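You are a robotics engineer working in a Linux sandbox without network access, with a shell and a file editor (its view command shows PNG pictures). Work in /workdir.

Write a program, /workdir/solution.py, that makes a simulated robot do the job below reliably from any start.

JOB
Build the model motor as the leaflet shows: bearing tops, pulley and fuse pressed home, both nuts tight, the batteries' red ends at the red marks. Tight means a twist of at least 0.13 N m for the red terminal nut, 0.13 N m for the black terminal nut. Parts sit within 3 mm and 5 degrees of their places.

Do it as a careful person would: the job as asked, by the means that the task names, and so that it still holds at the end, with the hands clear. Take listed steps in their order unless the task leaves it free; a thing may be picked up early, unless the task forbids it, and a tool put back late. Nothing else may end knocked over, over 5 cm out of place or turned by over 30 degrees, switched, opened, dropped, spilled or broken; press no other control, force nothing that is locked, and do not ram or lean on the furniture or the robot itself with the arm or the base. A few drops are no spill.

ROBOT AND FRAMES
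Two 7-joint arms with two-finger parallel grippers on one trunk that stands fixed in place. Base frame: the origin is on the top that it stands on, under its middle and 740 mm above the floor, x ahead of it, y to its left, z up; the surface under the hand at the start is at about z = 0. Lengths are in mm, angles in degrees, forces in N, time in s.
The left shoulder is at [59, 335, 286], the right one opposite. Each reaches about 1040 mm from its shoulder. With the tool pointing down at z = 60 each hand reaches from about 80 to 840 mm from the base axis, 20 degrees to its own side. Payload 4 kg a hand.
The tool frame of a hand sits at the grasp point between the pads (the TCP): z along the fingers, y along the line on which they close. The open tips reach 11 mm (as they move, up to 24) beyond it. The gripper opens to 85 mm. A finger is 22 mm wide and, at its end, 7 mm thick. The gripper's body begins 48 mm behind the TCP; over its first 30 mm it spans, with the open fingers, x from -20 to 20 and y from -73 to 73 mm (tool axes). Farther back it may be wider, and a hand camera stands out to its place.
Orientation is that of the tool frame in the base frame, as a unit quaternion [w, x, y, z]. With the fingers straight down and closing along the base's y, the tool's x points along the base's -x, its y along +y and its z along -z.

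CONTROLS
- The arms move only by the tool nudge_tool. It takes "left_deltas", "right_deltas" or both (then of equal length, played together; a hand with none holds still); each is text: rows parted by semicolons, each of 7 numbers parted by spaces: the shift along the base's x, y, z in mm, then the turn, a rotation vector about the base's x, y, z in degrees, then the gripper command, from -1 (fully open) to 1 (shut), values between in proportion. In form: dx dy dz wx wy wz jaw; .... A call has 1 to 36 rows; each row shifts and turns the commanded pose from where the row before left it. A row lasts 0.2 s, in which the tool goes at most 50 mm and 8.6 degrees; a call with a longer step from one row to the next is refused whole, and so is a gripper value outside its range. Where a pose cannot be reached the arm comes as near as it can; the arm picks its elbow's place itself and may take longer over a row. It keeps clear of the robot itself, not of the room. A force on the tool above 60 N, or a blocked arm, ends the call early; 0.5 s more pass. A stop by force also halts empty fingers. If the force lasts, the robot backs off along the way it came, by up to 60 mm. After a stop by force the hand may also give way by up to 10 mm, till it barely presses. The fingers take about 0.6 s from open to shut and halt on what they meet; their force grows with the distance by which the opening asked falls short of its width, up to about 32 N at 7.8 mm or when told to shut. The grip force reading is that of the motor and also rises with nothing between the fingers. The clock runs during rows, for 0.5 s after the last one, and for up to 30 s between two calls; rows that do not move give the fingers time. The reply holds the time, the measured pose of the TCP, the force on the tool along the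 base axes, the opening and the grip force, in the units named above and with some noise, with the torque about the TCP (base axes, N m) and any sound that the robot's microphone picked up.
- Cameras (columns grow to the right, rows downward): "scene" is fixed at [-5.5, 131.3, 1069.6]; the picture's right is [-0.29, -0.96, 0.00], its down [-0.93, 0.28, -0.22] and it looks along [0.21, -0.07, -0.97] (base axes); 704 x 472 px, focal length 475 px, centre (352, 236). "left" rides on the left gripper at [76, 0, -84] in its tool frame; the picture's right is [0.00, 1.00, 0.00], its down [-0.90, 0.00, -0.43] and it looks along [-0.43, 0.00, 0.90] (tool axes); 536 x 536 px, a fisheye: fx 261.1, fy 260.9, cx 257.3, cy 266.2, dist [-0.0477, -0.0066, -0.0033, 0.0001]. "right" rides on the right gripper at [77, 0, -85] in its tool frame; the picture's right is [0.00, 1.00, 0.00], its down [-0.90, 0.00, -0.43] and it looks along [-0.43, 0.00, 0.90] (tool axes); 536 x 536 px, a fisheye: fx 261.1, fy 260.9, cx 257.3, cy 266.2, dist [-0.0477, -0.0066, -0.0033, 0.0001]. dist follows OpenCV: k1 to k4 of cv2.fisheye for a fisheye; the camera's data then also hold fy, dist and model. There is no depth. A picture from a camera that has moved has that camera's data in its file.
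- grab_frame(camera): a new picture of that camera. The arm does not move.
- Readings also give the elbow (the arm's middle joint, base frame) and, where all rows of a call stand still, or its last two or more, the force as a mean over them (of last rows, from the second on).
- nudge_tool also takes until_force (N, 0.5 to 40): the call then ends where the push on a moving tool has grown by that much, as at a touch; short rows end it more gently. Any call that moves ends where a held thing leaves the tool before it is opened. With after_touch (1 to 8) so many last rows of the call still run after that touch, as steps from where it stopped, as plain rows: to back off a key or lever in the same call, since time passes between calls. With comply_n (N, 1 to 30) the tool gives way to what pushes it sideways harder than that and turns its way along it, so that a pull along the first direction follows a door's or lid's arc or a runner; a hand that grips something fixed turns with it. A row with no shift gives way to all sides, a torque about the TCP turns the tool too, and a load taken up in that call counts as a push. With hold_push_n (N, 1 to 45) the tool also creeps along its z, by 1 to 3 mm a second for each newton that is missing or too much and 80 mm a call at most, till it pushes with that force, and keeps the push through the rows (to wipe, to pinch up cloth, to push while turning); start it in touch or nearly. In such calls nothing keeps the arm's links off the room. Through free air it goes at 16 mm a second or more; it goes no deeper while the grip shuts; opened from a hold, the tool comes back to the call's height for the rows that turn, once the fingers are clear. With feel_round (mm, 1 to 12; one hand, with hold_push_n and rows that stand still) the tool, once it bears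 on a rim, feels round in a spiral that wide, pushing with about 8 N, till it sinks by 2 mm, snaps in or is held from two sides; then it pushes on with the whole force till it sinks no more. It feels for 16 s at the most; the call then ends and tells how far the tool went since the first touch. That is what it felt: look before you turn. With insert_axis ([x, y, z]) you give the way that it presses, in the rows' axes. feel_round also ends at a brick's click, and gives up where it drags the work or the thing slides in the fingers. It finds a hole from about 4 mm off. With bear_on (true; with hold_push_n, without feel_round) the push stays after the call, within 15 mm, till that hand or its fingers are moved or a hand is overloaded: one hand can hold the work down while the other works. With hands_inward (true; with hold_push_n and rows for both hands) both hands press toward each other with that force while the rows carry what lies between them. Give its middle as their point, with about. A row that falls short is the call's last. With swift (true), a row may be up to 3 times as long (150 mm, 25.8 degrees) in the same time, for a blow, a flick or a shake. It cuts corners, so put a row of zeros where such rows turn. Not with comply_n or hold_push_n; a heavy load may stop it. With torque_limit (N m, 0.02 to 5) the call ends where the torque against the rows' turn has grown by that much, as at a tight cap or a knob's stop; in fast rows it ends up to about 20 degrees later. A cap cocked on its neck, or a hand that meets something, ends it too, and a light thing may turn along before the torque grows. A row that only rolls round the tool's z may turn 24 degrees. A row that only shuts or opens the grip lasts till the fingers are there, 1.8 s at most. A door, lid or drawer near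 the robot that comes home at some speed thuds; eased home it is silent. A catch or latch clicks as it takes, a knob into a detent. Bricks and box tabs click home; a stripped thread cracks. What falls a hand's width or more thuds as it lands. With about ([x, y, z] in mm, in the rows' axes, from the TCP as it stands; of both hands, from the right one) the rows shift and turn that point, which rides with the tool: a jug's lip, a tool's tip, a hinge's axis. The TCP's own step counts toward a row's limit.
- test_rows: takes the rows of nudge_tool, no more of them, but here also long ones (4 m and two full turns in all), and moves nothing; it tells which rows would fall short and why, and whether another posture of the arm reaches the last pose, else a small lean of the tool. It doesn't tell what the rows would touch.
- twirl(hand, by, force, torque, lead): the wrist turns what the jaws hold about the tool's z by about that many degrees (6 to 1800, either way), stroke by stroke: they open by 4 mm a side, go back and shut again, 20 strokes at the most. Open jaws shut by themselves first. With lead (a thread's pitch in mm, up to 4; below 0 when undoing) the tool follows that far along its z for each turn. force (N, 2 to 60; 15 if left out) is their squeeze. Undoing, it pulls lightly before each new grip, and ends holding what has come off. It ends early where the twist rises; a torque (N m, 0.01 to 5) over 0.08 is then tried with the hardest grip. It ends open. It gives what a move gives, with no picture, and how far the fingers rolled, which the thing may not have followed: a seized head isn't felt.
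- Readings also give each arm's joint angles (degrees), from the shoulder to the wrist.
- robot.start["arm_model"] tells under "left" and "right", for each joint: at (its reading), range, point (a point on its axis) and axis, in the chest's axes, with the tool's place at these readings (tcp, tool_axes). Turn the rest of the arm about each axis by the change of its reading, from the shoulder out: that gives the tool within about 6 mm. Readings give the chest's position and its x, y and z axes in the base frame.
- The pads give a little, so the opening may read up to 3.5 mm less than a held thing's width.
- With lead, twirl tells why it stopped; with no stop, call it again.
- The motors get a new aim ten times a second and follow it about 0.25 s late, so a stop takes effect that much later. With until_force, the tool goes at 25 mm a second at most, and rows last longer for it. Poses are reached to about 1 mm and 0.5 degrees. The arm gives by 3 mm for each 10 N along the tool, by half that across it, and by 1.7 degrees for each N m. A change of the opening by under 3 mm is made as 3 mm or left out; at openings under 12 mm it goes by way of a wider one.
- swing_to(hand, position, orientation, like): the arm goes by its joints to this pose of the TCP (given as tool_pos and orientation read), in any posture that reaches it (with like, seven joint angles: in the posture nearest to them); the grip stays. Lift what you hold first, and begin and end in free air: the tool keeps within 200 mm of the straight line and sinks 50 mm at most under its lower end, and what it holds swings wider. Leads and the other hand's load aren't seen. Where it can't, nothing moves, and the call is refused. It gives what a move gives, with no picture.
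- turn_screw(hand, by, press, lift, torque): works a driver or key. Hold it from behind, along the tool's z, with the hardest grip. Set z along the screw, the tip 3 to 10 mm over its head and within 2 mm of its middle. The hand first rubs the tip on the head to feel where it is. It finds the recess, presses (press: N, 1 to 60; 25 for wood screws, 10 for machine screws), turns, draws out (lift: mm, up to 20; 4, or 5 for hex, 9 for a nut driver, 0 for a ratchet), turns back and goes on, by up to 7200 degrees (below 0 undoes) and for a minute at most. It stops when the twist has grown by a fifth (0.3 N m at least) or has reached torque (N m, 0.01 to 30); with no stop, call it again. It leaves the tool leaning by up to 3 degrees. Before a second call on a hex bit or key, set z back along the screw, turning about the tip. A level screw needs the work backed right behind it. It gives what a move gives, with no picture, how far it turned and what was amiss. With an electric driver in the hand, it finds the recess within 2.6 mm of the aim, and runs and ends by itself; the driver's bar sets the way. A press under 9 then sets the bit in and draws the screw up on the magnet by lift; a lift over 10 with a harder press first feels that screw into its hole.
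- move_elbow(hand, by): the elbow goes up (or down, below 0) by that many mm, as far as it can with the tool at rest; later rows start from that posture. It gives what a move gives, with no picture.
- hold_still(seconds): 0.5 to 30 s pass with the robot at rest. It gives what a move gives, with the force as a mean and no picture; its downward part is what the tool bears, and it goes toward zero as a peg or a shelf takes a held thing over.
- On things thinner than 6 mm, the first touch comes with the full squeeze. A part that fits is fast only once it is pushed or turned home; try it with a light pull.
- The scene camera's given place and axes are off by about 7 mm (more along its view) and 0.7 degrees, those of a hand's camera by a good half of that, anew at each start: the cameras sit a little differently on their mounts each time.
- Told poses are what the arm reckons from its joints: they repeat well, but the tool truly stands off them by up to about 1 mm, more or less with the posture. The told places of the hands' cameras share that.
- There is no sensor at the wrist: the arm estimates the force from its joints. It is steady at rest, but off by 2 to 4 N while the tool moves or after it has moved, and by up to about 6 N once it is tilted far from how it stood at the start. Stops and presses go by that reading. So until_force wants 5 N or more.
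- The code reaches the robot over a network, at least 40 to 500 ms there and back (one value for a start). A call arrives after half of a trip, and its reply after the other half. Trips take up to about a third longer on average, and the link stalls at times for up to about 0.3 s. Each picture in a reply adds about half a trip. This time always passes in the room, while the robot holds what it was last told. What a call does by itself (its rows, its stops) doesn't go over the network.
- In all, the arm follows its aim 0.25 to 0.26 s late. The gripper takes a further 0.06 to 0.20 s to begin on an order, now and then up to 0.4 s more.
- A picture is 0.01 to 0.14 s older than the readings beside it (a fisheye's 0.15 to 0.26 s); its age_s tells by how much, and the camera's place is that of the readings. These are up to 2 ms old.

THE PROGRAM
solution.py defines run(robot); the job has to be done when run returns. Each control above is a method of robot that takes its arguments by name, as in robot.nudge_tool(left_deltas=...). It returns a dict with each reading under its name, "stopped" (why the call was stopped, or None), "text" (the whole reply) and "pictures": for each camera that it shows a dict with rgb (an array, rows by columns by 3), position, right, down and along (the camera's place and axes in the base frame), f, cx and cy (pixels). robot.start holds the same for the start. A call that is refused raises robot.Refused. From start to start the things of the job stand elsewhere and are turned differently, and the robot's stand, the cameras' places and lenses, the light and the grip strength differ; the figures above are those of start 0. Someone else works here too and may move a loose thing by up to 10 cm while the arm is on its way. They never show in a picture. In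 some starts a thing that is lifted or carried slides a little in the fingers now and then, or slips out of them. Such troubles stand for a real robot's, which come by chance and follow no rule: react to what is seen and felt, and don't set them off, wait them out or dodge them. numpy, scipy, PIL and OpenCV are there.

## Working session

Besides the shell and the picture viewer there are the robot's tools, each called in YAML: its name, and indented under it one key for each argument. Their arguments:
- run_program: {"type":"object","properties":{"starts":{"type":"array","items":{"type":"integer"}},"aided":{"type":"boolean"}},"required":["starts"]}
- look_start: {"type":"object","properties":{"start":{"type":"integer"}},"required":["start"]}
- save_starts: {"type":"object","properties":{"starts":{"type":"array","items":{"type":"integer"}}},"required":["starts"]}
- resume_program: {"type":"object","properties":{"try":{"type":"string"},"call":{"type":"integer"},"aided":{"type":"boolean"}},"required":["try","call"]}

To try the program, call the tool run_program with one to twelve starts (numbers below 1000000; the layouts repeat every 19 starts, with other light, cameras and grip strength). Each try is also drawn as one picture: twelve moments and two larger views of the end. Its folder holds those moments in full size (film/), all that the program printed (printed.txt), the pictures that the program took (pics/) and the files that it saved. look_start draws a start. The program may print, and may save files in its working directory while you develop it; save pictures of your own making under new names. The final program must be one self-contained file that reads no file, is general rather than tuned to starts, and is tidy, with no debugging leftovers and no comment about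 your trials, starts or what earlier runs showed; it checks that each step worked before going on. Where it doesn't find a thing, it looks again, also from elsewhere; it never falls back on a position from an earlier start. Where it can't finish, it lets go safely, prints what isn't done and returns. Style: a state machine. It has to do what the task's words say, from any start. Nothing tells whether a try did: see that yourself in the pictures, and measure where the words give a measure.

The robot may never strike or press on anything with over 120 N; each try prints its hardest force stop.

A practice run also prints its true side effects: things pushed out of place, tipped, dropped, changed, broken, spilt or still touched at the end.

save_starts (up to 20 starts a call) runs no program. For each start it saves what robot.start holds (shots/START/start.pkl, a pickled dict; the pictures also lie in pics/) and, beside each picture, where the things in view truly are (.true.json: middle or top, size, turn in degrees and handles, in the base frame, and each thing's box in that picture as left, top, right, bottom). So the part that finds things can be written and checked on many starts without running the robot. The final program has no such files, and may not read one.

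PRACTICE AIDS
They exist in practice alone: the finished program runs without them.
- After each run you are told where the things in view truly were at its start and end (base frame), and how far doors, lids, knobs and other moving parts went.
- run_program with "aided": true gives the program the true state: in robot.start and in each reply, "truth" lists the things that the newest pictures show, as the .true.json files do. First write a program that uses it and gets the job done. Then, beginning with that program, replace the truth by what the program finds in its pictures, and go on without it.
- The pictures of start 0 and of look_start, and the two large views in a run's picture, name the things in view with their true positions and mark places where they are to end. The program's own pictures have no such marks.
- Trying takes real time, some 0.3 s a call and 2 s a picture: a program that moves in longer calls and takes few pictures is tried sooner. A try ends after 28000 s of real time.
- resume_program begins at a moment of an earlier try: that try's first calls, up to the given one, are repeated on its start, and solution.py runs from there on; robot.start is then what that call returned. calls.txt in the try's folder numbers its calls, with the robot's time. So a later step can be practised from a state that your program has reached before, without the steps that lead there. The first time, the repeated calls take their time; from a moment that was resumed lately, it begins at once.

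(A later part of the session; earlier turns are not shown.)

```bash
cd /workdir && cat src/a_geom.py src/b_kin.py src/c_shape.py
```

```text
import itertools
from collections import Counter, namedtuple
from contextlib import suppress
from functools import cached_property, lru_cache

import cv2
import numpy as np
from scipy.optimize import least_squares
from scipy.spatial.distance import cdist
from scipy.spatial.transform import Rotation

# ---------------------------------------------------------------------------
# Geometry: poses are 4 x 4 matrices, lengths are in mm and angles in degrees
# ---------------------------------------------------------------------------

EX, EY, EZ = np.eye(3)


def unit(v):
    v = np.asarray(v, float)
    return v / np.maximum(np.linalg.norm(v, axis=-1, keepdims=True), 1e-12)


def turn(axis, angle):
    return Rotation.from_rotvec(unit(axis) * np.radians(angle)).as_matrix()


def pose(position=(0, 0, 0), rotation=None):
    out = np.eye(4)
    out[:3, 3] = position
    if rotation is not None:
        out[:3, :3] = rotation
    return out


def inverse(frame):
    rotation = frame[:3, :3].T
    return pose(-rotation @ frame[:3, 3], rotation)


def apply(frame, points):
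    return np.asarray(points, float) @ frame[:3, :3].T + frame[:3, 3]


def shifted(frame, by):
    return pose(frame[:3, 3] + by, frame[:3, :3])


def backed(tool, distance):
    return shifted(tool, -distance * tool[:3, 2])


def twist(vector):
    """The pose given by a shift (mm) and a rotation vector (radians)."""
    return pose(vector[:3], Rotation.from_rotvec(vector[3:]).as_matrix())


def rotvec(rotation):
    return Rotation.from_matrix(rotation).as_rotvec(degrees=True)


def gap(a, b):
    """Distance and angle between two poses."""
    return (float(np.linalg.norm(a[:3, 3] - b[:3, 3])),
            float(np.linalg.norm(rotvec(a[:3, :3] @ b[:3, :3].T))))


def axes(y, z):
    """The rotation whose z axis is z and whose y axis is nearest to y."""
    z = unit(z)
    x = unit(np.cross(y, z))
    return np.column_stack([x, np.cross(z, x), z])


def downward(yaw, lean=0.0):
    """Tool orientation: fingers down, turned by yaw, leaning away from the camera side."""
    return turn(EZ, yaw) @ turn(EY, -lean) @ np.diag([-1.0, 1.0, -1.0])


def heading(vector):
    return float(np.degrees(np.arctan2(vector[1], vector[0])))


def wrap(angle):
    return (angle + 180.0) % 360.0 - 180.0


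def between(a, b, share):
    """The pose part of the way along the straight move from a to b."""
    rotation = Rotation.from_rotvec(share * rotvec(b[:3, :3] @ a[:3, :3].T), degrees=True)
    return pose(a[:3, 3] + share * (b[:3, 3] - a[:3, 3]), rotation.as_matrix() @ a[:3, :3])


def slope(a, b=EZ):
    """The angle between two unit vectors."""
    return np.degrees(np.arccos(np.clip(np.dot(a, b), -1, 1)))


def corners(low, high):
    return np.array(list(itertools.product(*zip(low, high))), float)


# ---------------------------------------------------------------------------
# Arm kinematics
# ---------------------------------------------------------------------------

def spin(axis, angles):
    """Rotation matrices about one axis, for an array of angles in radians."""
    k = np.cross(np.eye(3), axis)
    return (np.eye(3) + np.sin(angles)[:, None, None] * k
            + (1 - np.cos(angles))[:, None, None] * (k @ k))


class Kinematics:
    """Forward and inverse kinematics of one arm, built from the robot's own arm model."""

    def __init__(self, model, chest):
        self.at = np.array(model["at"], float)
        self.limits = np.array(model["range"], float)
        self.points = apply(chest, model["point"])
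        self.axes = unit(model["axis"]) @ chest[:3, :3].T
        tool = Rotation.from_matrix(np.array(model["tool_axes"]).T).as_matrix()
        self.tool = chest @ pose(model["tcp"], tool)
        tool, points, directions = (a[0] for a in self.forward(np.zeros((1, 7))))
        self.signs = np.sign(directions[:, 1] + directions[:, 2])
        self.shoulder = np.array([*points[0, :2], points[1, 2]])
        self.upper = points[3, 2] - points[1, 2]
        self.fore = points[5, 2] - points[3, 2]
        self.hand = tool[2, 3] - points[5, 2]
        self.flange = tool[:3, :3]

    def forward(self, joints):
        """Tool poses, joint places and joint axes for rows of joint angles."""
        angles = np.radians(np.atleast_2d(joints) - self.at)
        frame = np.tile(np.eye(4), (len(angles), 1, 1))
        step = frame.copy()
        points, directions = [], []
        for i, (point, axis) in enumerate(zip(self.points, self.axes)):
            points.append(frame[:, :3, :3] @ point + frame[:, :3, 3])
            directions.append(frame[:, :3, :3] @ axis)
            step[:, :3, :3] = spin(axis, angles[:, i])
            step[:, :3, 3] = point - step[:, :3, :3] @ point
            frame = frame @ step
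        return frame @ self.tool, np.stack(points, 1), np.stack(directions, 1)

    def postures(self, tools, swivels):
        """Joint angles for tool poses, the elbow swung out of the vertical plane by swivels.

        A pose that is out of reach gives NaN."""
        tools = np.asarray(tools).reshape(-1, 4, 4)
        swivels = np.radians(np.broadcast_to(swivels, len(tools)))[:, None]
        reach = tools[:, :3, 3] - self.hand * tools[:, :3, 2] - self.shoulder
        length = np.linalg.norm(reach, axis=1, keepdims=True)
        line = reach / length
        along = (self.upper ** 2 - self.fore ** 2 + length ** 2) / (2 * length)
        height = np.sqrt(np.maximum(self.upper ** 2 - along ** 2, 1.0))
        side = unit(np.cross(line, EZ))
        up = np.cross(side, line)
        elbow = along * line + height * (np.cos(swivels) * up + np.sin(swivels) * side)
        ahead = np.where((elbow[:, :2] * line[:, :2]).sum(1) < 0, -1.0, 1.0)
        q1 = np.arctan2(ahead * elbow[:, 1], ahead * elbow[:, 0])
        q2 = np.arctan2(ahead * np.hypot(elbow[:, 0], elbow[:, 1]), elbow[:, 2])
        frame = spin(EZ, q1) @ spin(EY, q2)
        fore = np.einsum("nji,nj->ni", frame, reach - elbow)
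        q3 = np.arctan2(fore[:, 1], fore[:, 0])
        q4 = np.arctan2(np.hypot(fore[:, 0], fore[:, 1]), fore[:, 2])
        frame = frame @ spin(EZ, q3) @ spin(EY, q4)
        wrist = frame.transpose(0, 2, 1) @ tools[:, :3, :3] @ self.flange.T
        flip = np.where(wrist[:, 0, 2] < -0.5 * np.abs(wrist[:, 1, 2]), -1.0, 1.0)
        q5 = np.arctan2(flip * wrist[:, 1, 2], flip * wrist[:, 0, 2])
        q6 = flip * np.arccos(np.clip(wrist[:, 2, 2], -1, 1))
        q7 = np.arctan2(flip * wrist[:, 2, 1], -flip * wrist[:, 2, 0])
        joints = np.degrees(np.stack([q1, q2, q3, q4, q5, q6, q7], 1)) * self.signs
        joints, error = self.follow(joints, tools)
        joints[error > 0.5] = np.nan
        return joints

    def follow(self, joints, tools, rounds=3):
        """Move joints by the least amount that puts the tool at the given poses."""
        joints = np.array(joints, float).reshape(-1, 7)
        tools = np.asarray(tools).reshape(-1, 4, 4)
        for i in range(rounds + 1):
            now, points, directions = self.forward(joints)
            rotation = Rotation.from_matrix(tools[:, :3, :3] @ now[:, :3, :3].transpose(0, 2, 1))
            error = np.hstack([tools[:, :3, 3] - now[:, :3, 3], 300 * rotation.as_rotvec()])
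            if i == rounds:
                break
            lever = now[:, None, :3, 3] - points
            jacobian = np.concatenate([np.cross(directions, lever), 300 * directions], 2)
            normal = jacobian.transpose(0, 2, 1) @ jacobian + 25 * np.eye(6)
            step = (jacobian @ np.linalg.solve(normal, error[..., None]))[..., 0]
            joints += np.clip(np.degrees(step), -20, 20)
        return joints, np.linalg.norm(error, axis=1)

    def slack(self, joints):
        """How far each joint is from the nearer end of its range."""
        return np.minimum(joints - self.limits[:, 0], self.limits[:, 1] - joints)


# ---------------------------------------------------------------------------
# Solid models: unions of boxes and cylinders, with their edges and skin
# ---------------------------------------------------------------------------

def ticks(low, high, spacing):
    count = max(1, int(round((high - low) / spacing)))
    return low + (np.arange(count) + 0.5) * (high - low) / count


class Box:
    """A box between the given x, y and z bounds; its upright edges may be rounded."""

    def __init__(self, x, y, z, colour, corner=0.0):
        self.low, self.high = np.sort(np.array([x, y, z], float), axis=1).T
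        self.colour, self.corner = colour, corner

    def contains(self, points, margin=0.0):
        inside = ((points > self.low - margin) & (points < self.high + margin)).all(-1)
        if self.corner:
            out = np.maximum(self.low + self.corner - points, points - self.high + self.corner)
            inside &= np.linalg.norm(np.maximum(out[..., :2], 0), axis=-1) < self.corner + margin
        return inside

    def edges(self, spacing):
        """Rows of (point, normal of one face, normal of the other)."""
        rows, eye, ends = [], np.eye(3), (self.low, self.high)
        for a in range(2 if self.corner else 3):
            b, c = (a + 1) % 3, (a + 2) % 3
            for i, j in np.ndindex(2, 2):
                for t in ticks(self.low[a] + self.corner, self.high[a] - self.corner, spacing):
                    rows.append([eye[a] * t + eye[b] * ends[i][b] + eye[c] * ends[j][c],
                                 eye[b] * (2 * i - 1), eye[c] * (2 * j - 1)])
        if self.corner:
            middle, half = (self.low + self.high) / 2, (self.high - self.low) / 2
            for angle in ticks(0, 2 * np.pi, np.pi / 4):
                out = np.array([np.cos(angle), np.sin(angle), 0])
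                point = middle + np.sign(out) * (half - self.corner) + out * self.corner
                rows += [[point + EZ * half * side, out, EZ * side] for side in (-1, 1)]
        return rows

    def skin(self, spacing):
        """Rows of (point, normal)."""
        rows, eye = [], np.eye(3)
        for a in range(3):
            b, c = (a + 1) % 3, (a + 2) % 3
            for u in ticks(self.low[b], self.high[b], spacing):
                for v in ticks(self.low[c], self.high[c], spacing):
                    rows += [[eye[a] * end[a] + eye[b] * u + eye[c] * v, eye[a] * side]
                             for end, side in ((self.low, -1), (self.high, 1))]
        return rows


class Cylinder:
    """A cylinder along the x, y or z axis (0, 1 or 2) through a point."""

    def __init__(self, axis, span, radius, colour, through=(0, 0, 0)):
        self.axis, self.radius, self.colour = axis, radius, colour
        self.across = [(axis + 1) % 3, (axis + 2) % 3]
        self.middle = np.array(through, float)
        self.middle[axis] = np.mean(span)
        half = np.full(3, float(radius))
        half[axis] = abs(span[1] - span[0]) / 2
        self.low, self.high = self.middle - half, self.middle + half

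    def contains(self, points):
        radial = np.linalg.norm((points - self.middle)[..., self.across], axis=-1)
        along = points[..., self.axis]
        return (radial < self.radius) & (along > self.low[self.axis]) & (along < self.high[self.axis])

    def spokes(self, radius, spacing):
        angles = ticks(0, 2 * np.pi, min(spacing / radius, 0.8))
        out = np.zeros((len(angles), 3))
        out[:, self.across] = np.column_stack([np.cos(angles), np.sin(angles)])
        return out

    def faces(self):
        axis = np.eye(3)[self.axis]
        return [(self.middle + axis * (self.high - self.middle) * side, axis * side) for side in (-1, 1)]

    def edges(self, spacing):
        return [[centre + out * self.radius, out, normal]
                for centre, normal in self.faces() for out in self.spokes(self.radius, spacing)]

    def skin(self, spacing):
        axis = np.eye(3)[self.axis]
        rows = [[self.middle + axis * (t - self.middle[self.axis]) + out * self.radius, out]
                for t in ticks(self.low[self.axis], self.high[self.axis], spacing)
                for out in self.spokes(self.radius, spacing)]
        return rows + [[centre + out * radius, normal] for centre, normal in self.faces()
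                       for radius in ticks(0, self.radius, spacing)
                       for out in self.spokes(radius, spacing)]

    def flanks(self, eye, spacing):
        """Points and normals on the two lines where sight from the eye grazes the cylinder."""
        axis = np.eye(3)[self.axis]
        toward = (eye - self.middle) * (1 - axis)
        cosine = min(self.radius / max(np.linalg.norm(toward), 1e-6), 1.0)
        toward = unit(toward)
        sideways = np.cross(axis, toward) * np.sqrt(1 - cosine ** 2)
        along = ticks(self.low[self.axis], self.high[self.axis], spacing) - self.middle[self.axis]
        normals = np.repeat([cosine * toward + sideways, cosine * toward - sideways], len(along), 0)
        return self.middle + np.tile(along, 2)[:, None] * axis + self.radius * normals, normals


def walls(centre, inner, thickness, z, colour):
    """The four walls round a rectangular pocket."""
    (x, y), a, b = centre, inner[0] / 2, inner[1] / 2
    t = thickness
    return ([Box((x + s * a, x + s * (a + t)), (y - b, y + b), z, colour) for s in (-1, 1)]
            + [Box((x - a - t, x + a + t), (y + s * b, y + s * (b + t)), z, colour) for s in (-1, 1)])


def disc(centre, radius, normal, colour):
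    """A round patch on a face: a printed dot or the mouth of a hole."""
    axis = int(np.argmax(np.abs(normal)))
    return Cylinder(axis, (centre[axis], centre[axis] + 0.04 * normal[axis]), radius, colour, centre)


class Shape:
    """A union of solids, with sample points on its edges and on its skin."""

    def __init__(self, solids, spacing=2.0):
        self.solids, self.spacing = solids, spacing
        self.colours = np.array([s.colour for s in solids])
        self.bounds = np.array([[s.low, s.high] for s in solids])
        self.low, self.high = self.bounds[:, 0].min(0), self.bounds[:, 1].max(0)
        self.middle = (self.low + self.high) / 2
        self.radius = float(np.linalg.norm(self.high - self.middle))

    def owner(self, points):
        """Index of the solid that holds each point, or -1."""
        found = np.full(points.shape[:-1], -1)
        for i, solid in enumerate(self.solids):
            found[solid.contains(points)] = i
        return found

    @cached_property
    def edges(self):
        """Points where the union has a crease or changes colour, tangents, and ways out."""
        rows = [s.edges(self.spacing) for s in self.solids]
        index = np.repeat(np.arange(len(rows)), [len(r) for r in rows])
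        point, first, second = np.array(sum(rows, [])).transpose(1, 0, 2)
        a, b, c = (self.owner(point + 0.1 * side) for side in (first - second, second - first, first + second))
        convex = (a < 0) & (b < 0) & (c < 0)
        concave = (c >= 0) & ((a < 0) != (b < 0))
        seam = (c < 0) & ((a < 0) != (b < 0)) & (self.colours[np.maximum(a, b)] != self.colours[index])
        free = (first + second) * (c < 0)[:, None] + (first - second) * ((a < 0) * 1 - (b < 0))[:, None]
        keep = convex | concave | seam
        return point[keep], np.cross(first, second)[keep], unit(free)[keep]

    @cached_property
    def skin(self):
        """Points on the surface, their normals and their colours."""
        rows = [s.skin(1.5 * self.spacing) for s in self.solids]
        point, normal = np.array(sum(rows, [])).transpose(1, 0, 2)
        under = self.owner(point - 0.01 * normal)
        keep = (self.owner(point + 0.01 * normal) < 0) & (under >= 0)
        return point[keep], normal[keep], self.colours[under[keep]]

    @cached_property
    def cloud(self):
        return np.vstack([self.edges[0], self.skin[0]])

    def entries(self, eye, way, margin=0.0):
        """For rays eye + t * way: the t at which each enters each solid (inf if it does not),
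        and the axis of the flat face that it enters by (3 for a cylinder's side)."""
        way = np.where(np.abs(way) < 1e-9, 1e-9, way)
        near, far = [], []
        for k in range(3):
            a = (self.bounds[:, 0, k] - margin - eye[k]) / way[:, k, None]
            b = (self.bounds[:, 1, k] + margin - eye[k]) / way[:, k, None]
            near.append(np.minimum(a, b))
            far.append(np.maximum(a, b))
        enter = np.maximum(np.maximum(near[0], near[1]), near[2])
        leave = np.minimum(np.minimum(far[0], far[1]), far[2])
        face = np.where(enter == near[0], 0, np.where(enter == near[1], 1, 2))
        for i, s in enumerate(self.solids):
            if isinstance(s, Cylinder):
                start, flat = (eye - s.middle)[s.across], way[:, s.across]
                square = (flat ** 2).sum(1)
                nearest = -(flat @ start) / square
                half = np.sqrt(np.maximum(nearest ** 2 - (start @ start - (s.radius + margin) ** 2) / square, 0))
                face[nearest - half > enter[:, i], i] = 3
                enter[:, i] = np.maximum(enter[:, i], nearest - half)
                leave[:, i] = np.minimum(leave[:, i], nearest + half)
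            elif s.corner:
                inside = eye + way * (enter[:, i] + 0.3 * np.minimum(leave[:, i] - enter[:, i], 0.005))[:, None]
                middle = eye + way * ((enter[:, i] + leave[:, i]) / 2)[:, None]
                leave[~(s.contains(inside, margin) | s.contains(middle, margin)), i] = -1
        return np.where((enter < leave) & (leave > 0), enter, np.inf), face

    def hides(self, eye, points, margin=0.0):
        """Which points are hidden from the eye by this shape, grown by a margin."""
        return self.entries(eye, points - eye, margin)[0].min(1) < 1

    def cast(self, eye, points):
        """Colour and normal of the surface seen in the direction of each point ('' for none)."""
        way = points - eye
        enter, face = self.entries(eye, way)
        rows, first = np.arange(len(way)), enter.argmin(1)
        enter, face = enter[rows, first], face[rows, first]
        hit = np.isfinite(enter)
        normal = -np.sign(way) * np.vstack([np.eye(3), np.zeros(3)])[face]
        for i, s in enumerate(self.solids):
            side = hit & (first == i) & (face == 3)
            if side.any():
                normal[side] = unit((eye + enter[side, None] * way[side] - s.middle) * (np.arange(3) != s.axis))
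        return np.where(hit, self.colours[first], ""), normal

    def outline(self, eye):
        """The edge samples seen from the eye: points, tangents and directions across the edge."""
        point, tangent, free = ([v] for v in self.edges)
        for s in self.solids:
            if isinstance(s, Cylinder):
                flank, normal = s.flanks(eye, self.spacing)
                point.append(flank)
                free.append(normal)
                tangent.append(np.tile(np.eye(3)[s.axis], (len(flank), 1)))
        point, free, tangent = map(np.concatenate, (point, free, tangent))
        seen = ~self.hides(eye, point + 0.1 * free)
        point, free, tangent = point[seen], free[seen], tangent[seen]
        across = unit(np.cross(tangent, point - eye))
        return point, tangent, across * np.where((across * free).sum(1) < 0, -1.0, 1.0)[:, None]
```

```bash
cd /workdir && cat src/d_view.py src/e_kit.py
```

```text
# ---------------------------------------------------------------------------
# Pictures, and fitting a shape's pose to the edges in them
# ---------------------------------------------------------------------------

SHINY = {"metal", "steel", "core", "brass", "hole"}

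# Each material: boxes of hue (degrees), saturation and brightness (1 is the picture's median).
ANY = (-99, 399)
COPPER = (10, 35), (0.42, 2), (0.15, 9)
STEEL = [(ANY, (-1, 0.08), ANY), (ANY, (-1, 0.45), (-1, 0.6))]
COLOURS = {
    "red": [((-20, 14), (0.3, 2), (0.12, 9))],
    "sleeve": [((0, 22), (0.3, 2), (0.15, 9))],
    "copper": [COPPER],
    "orange": [((17, 43), (0.3, 2), (0.55, 9))],
    "brown": [((8, 50), (0.14, 0.6), (-1, 1.05))],
    "yellow": [((38, 72), (0.24, 2), (0.6, 9))],
    "brass": [((38, 72), (0.26, 2), (0.2, 9))],
    "green": [((135, 178), (0.3, 2), (0.1, 9))],
    "blue": [((211, 240), (0.4, 2), (0.1, 9))],
    "cream": [((15, 80), (0.04, 0.33), (0.7, 9)), (ANY, (-1, 0.12), (1.2, 9))],
    "white": [(ANY, (-1, 0.08), (0.5, 9)), (ANY, (-1, 0.16), (1.3, 9))],
    "dark": [(ANY, (-1, 0.38), (-1, 0.45)), (ANY, (-1, 0.06), (-1, 0.85))],
    "table": [((190, 225), (0.06, 0.4), (0.3, 9))],
    "steel": STEEL,
    "core": STEEL + [COPPER],
}


def sample(image, pixels):
    """Bilinear look-up of an image at an array of pixel positions."""
    flat = pixels.reshape(-1, 2).astype(np.float32)
    padded = np.resize(flat, (len(flat) // 256 + 1, 256, 2))
    values = cv2.remap(image, padded, None, cv2.INTER_LINEAR, borderMode=cv2.BORDER_REPLICATE)
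    values = values.reshape(-1, *image.shape[2:])[:len(flat)]
    return values.reshape(*pixels.shape[:-1], *image.shape[2:])


def camera_pose(picture):
    directions = np.column_stack([picture["right"], picture["down"], picture["along"]])
    return pose(picture["position"], Rotation.from_matrix(directions).as_matrix())


class Lens:
    """How a camera really sits, as against what the robot tells."""

    def __init__(self):
        self.correction = np.eye(4)


class View:
    """One picture, with the camera's pose and the things that may block its sight."""

    def __init__(self, picture, lens, blockers=()):
        self.rgb = np.array(picture["rgb"], np.uint8)
        self.told, self.lens, self.blockers = camera_pose(picture), lens, blockers
        self.focal = np.array([picture["f"], picture.get("fy", picture["f"])], float)
        self.centre = np.array([picture["cx"], picture["cy"]], float)
        self.fisheye = picture.get("model") == "fisheye"
        self.maps = {}
        self.bend = np.append(np.array(picture.get("dist", np.zeros(4)), float)[::-1], 1.0)

    @property
    @lru_cache(6)
    def image(self):
        return self.rgb.astype(np.float32)

    @property
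    def camera(self):
        return self.told @ self.lens.correction

    @property
    def eye(self):
        return self.camera[:3, 3]

    @cached_property
    def tones(self):
        """Hue, saturation and relative brightness of each pixel."""
        height, width = self.rgb.shape[:2]
        grey = self.image[int(0.82 * height):int(0.93 * height), int(0.41 * width):int(0.56 * width)].mean((0, 1))
        balanced = (self.image + 3) * (grey[1] / grey) ** (0.6 * self.fisheye)
        hue, saturation, value = cv2.split(cv2.cvtColor(balanced, cv2.COLOR_RGB2HSV))
        usual = np.median(value[self.clear > 0.5])
        return np.array([(hue + 60) % 360 - 60, saturation, value / usual], np.float16)

    @cached_property
    def clear(self):
        """1 for the pixels that show the room, 0 for those that show the hand or nothing."""
        height, width = self.rgb.shape[:2]
        pixels = np.dstack(np.meshgrid(np.arange(2, width, 4), np.arange(2, height, 4))).astype(float)
        seen = self.sees(self.eye + 400 * self.rays(pixels.reshape(-1, 2))).reshape(pixels.shape[:2])
        return cv2.resize(cv2.erode(seen.astype(np.float32), np.ones((3, 3))), (width, height))

    def likeness(self, colour):
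        """How much each pixel looks like a material, from 0 to 1; unseen pixels are undecided."""
        if colour not in self.maps:
            tones = self.tones.astype(np.float32)
            like = np.max([np.prod([np.clip(np.minimum(tone - low, high - tone) / softness + 0.5, 0, 1)
                                    for tone, (low, high), softness in zip(tones, box, (8, 0.08, 0.25))], 0)
                           for box in COLOURS[colour]], 0)
            self.maps[colour] = np.uint8(255 * (like * self.clear + 0.3 * (1 - self.clear)))
        return self.maps[colour] / np.float32(255)

    @property
    def roughness(self):
        """How sharply the picture changes at each pixel: small on the bare table and tray floors."""
        level = np.log(cv2.GaussianBlur(self.image, None, 1.0) + 15)
        return np.hypot(*(cv2.Sobel(level, -1, d, 1 - d) / 8 for d in (0, 1))).max(2)

    def project(self, points):
        local = apply(inverse(self.camera), points)
        if not self.fisheye:
            return self.centre + self.focal * local[..., :2] / np.maximum(local[..., 2:], 1e-6)
        radius = np.maximum(np.hypot(local[..., :1], local[..., 1:2]), 1e-9)
        angle = np.minimum(np.arctan2(radius, local[..., 2:]), 1.5)
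        return self.centre + self.focal * local[..., :2] * angle * np.polyval(self.bend, angle ** 2) / radius

    def rays(self, pixels):
        flat = (np.asarray(pixels, float) - self.centre) / self.focal
        if not self.fisheye:
            return unit(np.concatenate([flat, np.ones_like(flat[..., :1])], -1)) @ self.camera[:3, :3].T
        bent = np.maximum(np.linalg.norm(flat, axis=-1, keepdims=True), 1e-9)
        angle = bent
        for _ in range(6):
            angle = np.minimum(bent / np.polyval(self.bend, angle ** 2), 1.5)
        return np.concatenate([flat * np.sin(angle) / bent, np.cos(angle)], -1) @ self.camera[:3, :3].T

    def at_height(self, pixels, z):
        rays = self.rays(pixels)
        return self.eye + rays * ((z - self.eye[2]) / np.minimum(rays[..., 2:], -1e-3))

    def in_picture(self, pixels, border=8):
        size = np.array(self.rgb.shape[1::-1])
        inside = ((pixels > border) & (pixels < size - 1 - border)).all(-1)
        if self.fisheye:
            inside &= np.linalg.norm(pixels - self.centre, axis=-1) < 0.49 * size[0] - border
        return inside

    def sees(self, points, others=()):
        """Which points are in the picture and not behind a blocker or one of the others."""
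        seen = self.in_picture(self.project(points))
        for shape, frame, margin in [*self.blockers, *others]:
            back = inverse(frame)
            eye, local = apply(back, self.eye), apply(back, points)
            aside = np.linalg.norm(np.cross(unit(local - eye), shape.middle - eye), axis=1)
            doubtful = seen & (aside < shape.radius + 2 * margin)
            if doubtful.any():
                seen[doubtful] = ~shape.hides(eye, local[doubtful], margin)
        return seen


def find_edges(image, pixels, normals, expected, reach):
    """Look along each normal for the nearest strong change in the expected direction of colour.

    Gives its offset in pixels and its strength."""
    steps = np.arange(-reach - 1.5, reach + 1.6, 0.5)
    along = np.column_stack([-normals[:, 1], normals[:, 0]])
    line = pixels[:, None] + steps[:, None] * normals[:, None]
    profile = sum(sample(image, line + k * along[:, None]) for k in (-1, 0, 1)) / 3
    profile = (profile * expected[:, None]).sum(2)
    rise = np.maximum(profile[:, 4:] + profile[:, 3:-1] - profile[:, 1:-3] - profile[:, :-4], 0) / 3
    before, here, after = rise[:, :-2], rise[:, 1:-1], rise[:, 2:]
    offsets = steps[3:-3]
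    merit = np.where((here >= before) & (here > after), np.sqrt(here), 0) / (1 + (offsets / reach) ** 2)
    rows, best = np.arange(len(pixels)), merit.argmax(1)
    before, here, after = before[rows, best], here[rows, best], after[rows, best]
    fine = 0.25 * (before - after) / np.minimum(before - 2 * here + after, -1e-6)
    return offsets[best] + np.clip(fine, -0.5, 0.5), np.where(merit[rows, best] > 0, here, 0)


def shade(normals, frame):
    """Rough brightness of faces that are lit from above."""
    return 0.58 + 0.42 * np.maximum(normals @ frame[2, :3], -0.3)


class Contour:
    """The edges and faces of a shape that one view should show at about a given pose."""

    def __init__(self, shape, frame, view, others=()):
        eye = apply(inverse(frame), view.eye)
        point, tangent, across = shape.outline(eye)
        keep = view.sees(apply(frame, point + 0.6 * across), others)
        self.view, self.point, self.tangent, self.across = view, point[keep], tangent[keep], across[keep]
        self.sides = [shape.cast(eye, self.point + s * self.across) for s in (-0.3, 0.3)]
        skin, normal, _ = shape.skin
        facing = (unit(eye - skin) * normal).sum(1) > 0.2
        facing[facing] = ~shape.hides(eye, (skin + 0.1 * normal)[facing])
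        facing[facing] = view.sees(apply(frame, skin[facing]), others)
        self.skin, self.skin_normal, self.skin_colour = (v[facing] for v in shape.skin)

    def place(self, frame):
        """Points in space, their pixels, the normals in the picture, and the pixels that each
        point moves along its normal for a shift along x, y and z."""
        points = apply(frame, self.point)
        pixels = self.view.project(points)
        rates = (self.view.project(points[:, None] + 0.1 * np.eye(3)) - pixels[:, None]) / 0.1
        along, across = (np.einsum("nk,nkp->np", v @ frame[:3, :3].T, rates) for v in (self.tangent, self.across))
        normals = unit(np.column_stack([-along[:, 1], along[:, 0]]))
        normals *= np.where((normals * across).sum(1) < 0, -1.0, 1.0)[:, None]
        return points, pixels, normals, np.einsum("nkp,np->nk", rates, normals)

    def contrast(self, frame, pixels, normals, reach):
        """The change of colour to be expected across each edge.

        Matt faces take the colour that the picture shows for their material, shaded by their
        slope; holes are darker; background and shiny faces are read from beside the edge."""
        image = self.view.image
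        seen = sample(image, self.view.project(apply(frame, self.skin))) / shade(self.skin_normal, frame)[:, None]
        materials = {name: np.median(seen[self.skin_colour == name], axis=0)
                     for name in set(self.skin_colour) - SHINY}
        tones = []
        for sign, (colour, normal) in zip((-1, 1), self.sides):
            tone = sample(image, pixels + sign * (1 + reach) * normals)
            for name, material in materials.items():
                tone[colour == name] = material * shade(normal[colour == name], frame)[:, None]
            tones.append(tone)
        for (colour, _), tone, other in zip(self.sides, tones, tones[::-1]):
            tone[colour == "hole"] = 0.45 * other[colour == "hole"]
        return tones[1] - tones[0]

    def measure(self, frame, pivot, reach):
        """For each edge sample: how it moves with the pose, with a spread of bright into dark and
        with a swelling of the shape; then its offset, its weight, and how plain it should be."""
        points, pixels, normals, rates = self.place(frame)
        contrast = self.contrast(frame, pixels, normals, reach)
        offsets, strength = find_edges(self.view.image, pixels, normals, unit(contrast), reach)
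        expected = np.clip(np.linalg.norm(contrast, axis=1) / 30 - 0.3, 0, 1)
        jacobian = np.column_stack([rates, np.cross(points - pivot, rates),
                                    np.tanh(2 * unit(contrast).sum(1)), self.sides[1][0] == ""])
        weights = expected * np.clip(strength / 15 - 0.15, 0, 1)
        return jacobian, offsets, weights, np.maximum(expected, 0.4 * jacobian[:, 7])


Fit = namedtuple("Fit", "frame support contours")


def fit(shape, frame, views, spread, reaches, others=(), prior=None, basis=np.eye(3)):
    """Move a shape onto the edges that the views show.

    spread holds three shifts and three turns, along and about the axes of basis, by which the
    pose may well differ from the prior; reaches are the search widths in pixels, round by round.
    support tells what share of the expected edges was found."""
    prior = frame if prior is None else prior
    contours = [c for c in (Contour(shape, frame, v, others) for v in views) if len(c.point) > 5]
    if not contours:
        return Fit(frame, 0.0, contours)
    both = np.kron(np.eye(2), basis)
    stiffness = np.diag(np.full(8, 15.0))
    stiffness[:6, :6] = both @ np.diag(np.r_[spread[:3], np.radians(spread[3:])] ** -2.0) @ both.T
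    for reach in reaches:
        pivot = apply(frame, shape.middle)
        jacobian, offsets, weights, expected = map(
            np.concatenate, zip(*(c.measure(frame, pivot, reach) for c in contours)))
        home = np.r_[apply(prior, shape.middle) - pivot, np.radians(rotvec(prior[:3, :3] @ frame[:3, :3].T)), 0, 0]
        step, misses = np.zeros(8), offsets
        for softness in (1.0, 0.6, 0.4, 0.3, 0.25, 0.25):
            weighted = jacobian.T * weights / (1 + (misses / (softness * reach)) ** 2)
            step = np.linalg.solve(weighted @ jacobian + stiffness, weighted @ offsets + stiffness @ home)
            misses = offsets - jacobian @ step
        frame = pose(pivot) @ twist(step[:6]) @ pose(-pivot) @ frame
    support = (np.minimum(2 * weights, expected) * np.exp(-misses ** 2)).sum() / (expected.sum() + 3)
    return Fit(frame, float(support), contours)


# ---------------------------------------------------------------------------
# The kit: its parts, how they may lie and be held, and the steps of the leaflet
# ---------------------------------------------------------------------------

TABLE, TRAY, PLATE = 0.0, 5.0, 14.0
FLOOR = (TABLE + TRAY) / 2
AXIS_Y, AXIS_Z = 26.0, 57.7
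BOTH = (-1, 1)

UPRIGHT = np.eye(3)
ON_FACE, ON_EDGE, ON_HEAD = turn(EY, 90), turn(EX, 90), turn(EX, 180)
HALF_TURNS = [UPRIGHT, turn(EZ, 180)]
FLIPS = HALF_TURNS + [turn(EX, 180), turn(EY, 180)]


class Kind:
    """A kind of part.

    grips: (closing axis, x, y, z bounds) of the places where the pads may close on it;
    rests: the ways in which it may lie; alike: turns about its middle that leave it the same;
    round_axis: the axis about which any turn leaves it the same; stands: the rests in which it
    may be set down to be taken from above."""

    def __init__(self, name, colour, solids, grips, rests, alike=(UPRIGHT,), round_axis=None, spacing=1.2,
                 stands=(UPRIGHT,)):
        self.name, self.colour, self.shape = name, colour, Shape(solids, spacing)
        self.grips, self.rests, self.round_axis, self.stands = grips, rests, round_axis, list(stands)
        self.waist = min(min(self.shape.high - self.shape.low) / 2, 16)
        middle = pose(self.shape.middle)
        self.alike = [middle @ pose(rotation=r) @ inverse(middle) for r in alike]

    @cached_property
    def lies(self):
        """For each rest, frames turned all ways about the vertical, the coloured faces over the origin."""
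        step = min(np.degrees(3 * self.shape.spacing / self.shape.radius), 10)
        anchor = self.shape.skin[0][self.shape.skin[2] == self.colour].mean(0)
        lies = []
        for rest in self.rests:
            first = self.resting(rest, (0, 0, 0))
            first = shifted(first, -apply(first, anchor) * (1, 1, 0))
            same = [gap(self.nearest(pose(rotation=turn(EZ, a)) @ first, first), first)[1] < 1 for a in (90, 180)]
            span = 1 if same[0] else 180 if same[1] else 360
            lies.append([pose(rotation=turn(EZ, yaw)) @ first for yaw in ticks(0, span, step)])
        return lies

    def spins(self, frame):
        """The frame turned about the part's round axis, if it has one; a lying part keeps y near level."""
        if self.round_axis is None:
            return [frame]
        axis, angles = frame[:3, :3] @ self.round_axis, range(0, 360, 15)
        if abs(axis[2]) < 0.9:
            frame = self.spun(frame, np.cross(EZ, axis))
            angles = [a + b for a in (0, 180) for b in (0, 4, -4, 8, -8, 15, -15, 24, -24)]
        return [frame @ pose(rotation=turn(self.round_axis, angle)) for angle in angles]

    def variants(self, frame):
        """All frames that describe the part standing at this frame."""
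        return [spin for a in self.alike for spin in self.spins(frame @ a)]

    def spun(self, frame, y):
        """The frame turned about the round axis till its y axis is nearest to y."""
        local = y @ frame[:3, :3]
        angle = np.degrees(np.arctan2(np.cross(EY, local) @ self.round_axis, local[1]))
        return frame @ pose(rotation=turn(self.round_axis, angle))

    def nearest(self, frame, goal):
        """Of all frames that describe the part standing at frame, the one most like goal."""
        frames = [frame @ a for a in self.alike]
        if self.round_axis is not None:
            frames = [self.spun(f, goal[:3, 1]) for f in frames]
        return min(frames, key=lambda f: gap(f, goal)[1])

    def steadied(self, frame):
        """The frame with a slight lean taken out, or None if the part leans far."""
        lean = frame[2, :3]
        if self.round_axis is not None and abs(lean @ self.round_axis) < 0.7:
            upward = unit(lean - self.round_axis * (lean @ self.round_axis))
        else:
            upward = np.round(0.7 * lean)
        if not upward.any() or slope(lean, upward) > 12:
            return None
        middle = pose(self.shape.middle)
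        return frame @ middle @ twist(np.r_[0, 0, 0, np.cross(upward, lean)]) @ inverse(middle)

    def foot(self, frame):
        """The height of the part's lowest point."""
        return float((self.shape.cloud @ frame[2, :3]).min() + frame[2, 3])

    def resting(self, rotation, position):
        """The frame of the part with its middle over a position and its lowest point on it."""
        drop = self.foot(pose(rotation=rotation))
        return pose(np.array(position, float) - [*(rotation @ self.shape.middle)[:2], drop], rotation)


def yoke_side(s):
    return ([Box((-19.8, 19.8), (35.5 * s, 38.2 * s), (0, 45), "steel"),
             Box((-17.8, 17.8), (22.5 * s, 33.5 * s), (3.2, 28.5), "dark")]
            + walls((0, 28 * s), (35.6, 11), 1.7, (3.2, 37.8), "dark"))


def magnet(name, colour):
    bounds = (-17, 17), (-5, 5), (0, 30)
    return Kind(name, colour, [Box(*bounds, colour)], [(1, *bounds), (0, *bounds)],
                [UPRIGHT, ON_EDGE, ON_FACE], FLIPS)


def nut(name, colour):
    return Kind(name, colour, [Cylinder(2, (0, 14.4), 9.2, colour), disc((0, 0, 14.4), 2.6, EZ, "hole"),
                       disc((0, 0, 0), 2.6, -EZ, "hole")],
                [(1, (0, 0), (-9.2, 9.2), (0, 14.4))],
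                [UPRIGHT, ON_FACE, turn(EY, 45)], [UPRIGHT, ON_HEAD], EZ, 1.0)


BASE = Kind(
    "base", "cream",
    [Box((-107.5, 107.5), (-74.5, 74.5), (0, PLATE), "cream", 8)]
    + walls((-24, AXIS_Y), (41, 78), 2.4, (PLATE, 18), "cream")
    + [wall for s in BOTH for wall in walls((62 * s, AXIS_Y), (10.8, 24.8), 2.7, (PLATE, 23), "cream")]
    + [wall for y in (62, -10) for wall in walls((32, y), (17, 17), 2.4, (PLATE, 18), "cream")]
    + [Cylinder(2, (PLATE, 67), 2.3, "metal", (32, y, 0)) for y in (62, -10)]
    + [wall for x in (-68, -6) for wall in walls((x, -52), (52.4, 28), 2.4, (PLATE, 22.6), "dark")]
    + [Box((x - 26.2, x + 26.2), (-66, -38), (PLATE, PLATE + 0.3), "dark") for x in (-68, -6)]
    + walls((56, -52), (15.6, 4.2), 2.5, (PLATE, 21.7), "dark")
    + [disc((52, 62, PLATE), 4.8, EZ, "red"), disc((52, -10, PLATE), 4.8, EZ, "dark")],
    [], [UPRIGHT], spacing=2.5)
YOKE = Kind("yoke", "steel", [Box((-19.8, 19.8), (-35.5, 35.5), (0, 3.2), "steel")] + yoke_side(1) + yoke_side(-1),
            [(1, (-20, 20), (-38.3, 38.3), (0, 45)), (1, (-19, 19), (20.8, 38.3), (3, 38)),
             (0, (-19.8, 19.8), (21, 38), (3, 38))],
            [UPRIGHT, ON_FACE, ON_EDGE, ON_HEAD], HALF_TURNS, spacing=1.8)
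RED_MAGNET, BLUE_MAGNET = magnet("red magnet", "red"), magnet("blue magnet", "blue")
POST = Kind("bearing post", "blue",
            [Box((-5, 5), (-12, 12), (0, 9.2), "blue"), Box((-7, 7), (-16, 16), (9.2, 40.3), "blue")]
            + [Box((-7, 7), (3.2 * s, 16 * s), (40.3, 47), "blue") for s in BOTH]
            + [Cylinder(2, (47, 52.8), 2.1, "blue", (0, 10 * s, 0)) for s in BOTH],
            [(axis, (-7, 7), (-16, 16), (9.2, 47)) for axis in (0, 1)],
            [UPRIGHT, ON_FACE, ON_EDGE], HALF_TURNS)
ARMATURE = Kind("armature", "copper",
                [Cylinder(0, (-47, 110), 2.8, "metal"), Cylinder(0, (-18, 18), 18.9, "core"),
                 Cylinder(0, (-22, 22), 13.5, "copper"), Cylinder(0, (22, 46.2), 3.9, "sleeve"),
                 Cylinder(0, (46.2, 66.2), 7.9, "copper"), Cylinder(0, (-28, -25), 6, "white"),
                 Cylinder(0, (73.5, 76.5), 6, "white"), Cylinder(0, (94.5, 96.5), 5, "metal")],
                [(1, (46.2, 66.2), (-7.9, 7.9), (0, 0))],
                [UPRIGHT, turn(EY, 8)], round_axis=EX, spacing=1.5)
TOP = Kind("bearing top", "white",
           [Box((-6.5, 6.5), (-16.3, 16.3), (0, 12), "white", 4.7)]
           + [disc((0, 10 * s, 6 + 6 * t), 2.25, t * EZ, "hole") for s in BOTH for t in BOTH],
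           [(1, (-2, 2), (-16.3, 16.3), (0, 12)), (0, (-6.5, 6.5), (-11, 11), (0, 12))],
           [UPRIGHT, ON_FACE], FLIPS, spacing=1.0)
PULLEY = Kind("pulley", "orange",
              [Cylinder(2, (0, 3.5), 16, "orange"), Cylinder(2, (3.5, 9.7), 13, "orange"),
               Cylinder(2, (9.7, 13.2), 16, "orange"), disc((0, 0, 13.2), 3.4, EZ, "hole"),
               disc((0, 0, 0), 3.4, -EZ, "hole")],
              [(1, (0, 0), (-16, 16), (0, 13.2))], [UPRIGHT, ON_FACE], [UPRIGHT, ON_HEAD], EZ,
              stands=[ON_FACE])
HOLDER = Kind("brush holder", "brown",
              walls((0, 0), (5.8, 5.8), 5.1, (0, 48), "brown")
              + [Box((-4, 4), (8, 19.8), (39.5, 47.3), "brass"), Box((-3, 3), (19.8, 27), (40.5, 46.6), "dark")],
              [(0, (-8, 8), (-8, 8), (0, 48)), (1, (-8, 8), (-8, 8), (0, 38))],
              [UPRIGHT, ON_FACE, ON_FACE.T, ON_EDGE, turn(EX, -65)])
RED_NUT, BLACK_NUT = nut("red nut", "red"), nut("black nut", "dark")
FUSE = Kind("fuse", "yellow", [Box((-9.4, 9.4), (-2.7, 2.7), (0, 12.2), "yellow"),
                     Box((-7.3, 7.3), (-1.5, 1.5), (-6.6, 0), "metal")],
            [(axis, (-9.4, 9.4), (-2.7, 2.7), (0, 12.2)) for axis in (0, 1)],
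            [ON_EDGE, UPRIGHT, ON_HEAD, ON_FACE], HALF_TURNS, spacing=0.8, stands=[ON_EDGE])
BATTERY = Kind("battery", "green", [Cylinder(0, (-23.4, 11.3), 12.9, "green"), Cylinder(0, (11.3, 23.4), 12.9, "red"),
                           Cylinder(0, (23.4, 25.8), 2.5, "metal")],
               [(1, (-23, 23), (-13, 13), (0, 0))], [UPRIGHT, ON_FACE.T], round_axis=EX, spacing=1.5)

# From the commutator's rear end to the outer face of a pulley that is home.
HUB_SPAN = 63.9

# The two stands that hold the armature in its tray, in the frame of the armature lying on them.
STANDS = Shape([Box((x - 4, x + 4), (-15, 15), (-24, 5), "dark") for x in (-36, 86)])

# seat: the part's frame on the base; depth: how far it slides in, along way; host: the step whose
# part takes it; finish: what is still to be done once it is there; drop: how far short of its
# seat it is let go.
Step = namedtuple("Step", "name kind seat depth host finish way drop", defaults=(None, None, -EZ, 0.0))

STEPS = [
    Step("yoke", YOKE, pose((-24, AXIS_Y, PLATE)), 4.0),
    Step("red magnet", RED_MAGNET, pose((-24, AXIS_Y + 28, 42.7)), 9.3, "yoke"),
    Step("blue magnet", BLUE_MAGNET, pose((-24, AXIS_Y - 28, 42.7)), 9.3, "yoke"),
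    Step("rear post", POST, pose((-62, AXIS_Y, 14.3)), 9.0),
    Step("front post", POST, pose((62, AXIS_Y, 14.3)), 9.0),
    Step("armature", ARMATURE, pose((-24.2, AXIS_Y, AXIS_Z)), 6.5),
    Step("rear bearing top", TOP, pose((-62, AXIS_Y, 61.5)), 6.0, "rear post", "press"),
    Step("front bearing top", TOP, pose((62, AXIS_Y, 61.5)), 6.0, "front post", "press"),
    Step("pulley", PULLEY, pose((72.5, AXIS_Y, AXIS_Z), ON_FACE), 13.0, "armature", "pinch", -EX, 1.5),
    Step("red side brush holder", HOLDER, pose((32, 62, PLATE), turn(EZ, 180)), 53.0),
    Step("black side brush holder", HOLDER, pose((32, -10, PLATE)), 53.0),
    Step("red nut", RED_NUT, pose((32, 62, 62)), 5.0, None, "tighten"),
    Step("black nut", BLACK_NUT, pose((32, -10, 62)), 5.0, None, "tighten"),
    Step("fuse", FUSE, pose((56, -52, 21.7)), 6.6, None, "press"),
    Step("rear battery", BATTERY, pose((-69.2, -52, 27.2)), 8.4, drop=2.0),
    Step("front battery", BATTERY, pose((-7.2, -52, 27.2)), 8.4, drop=2.0),
]
STEP = {step.name: step for step in STEPS}
```

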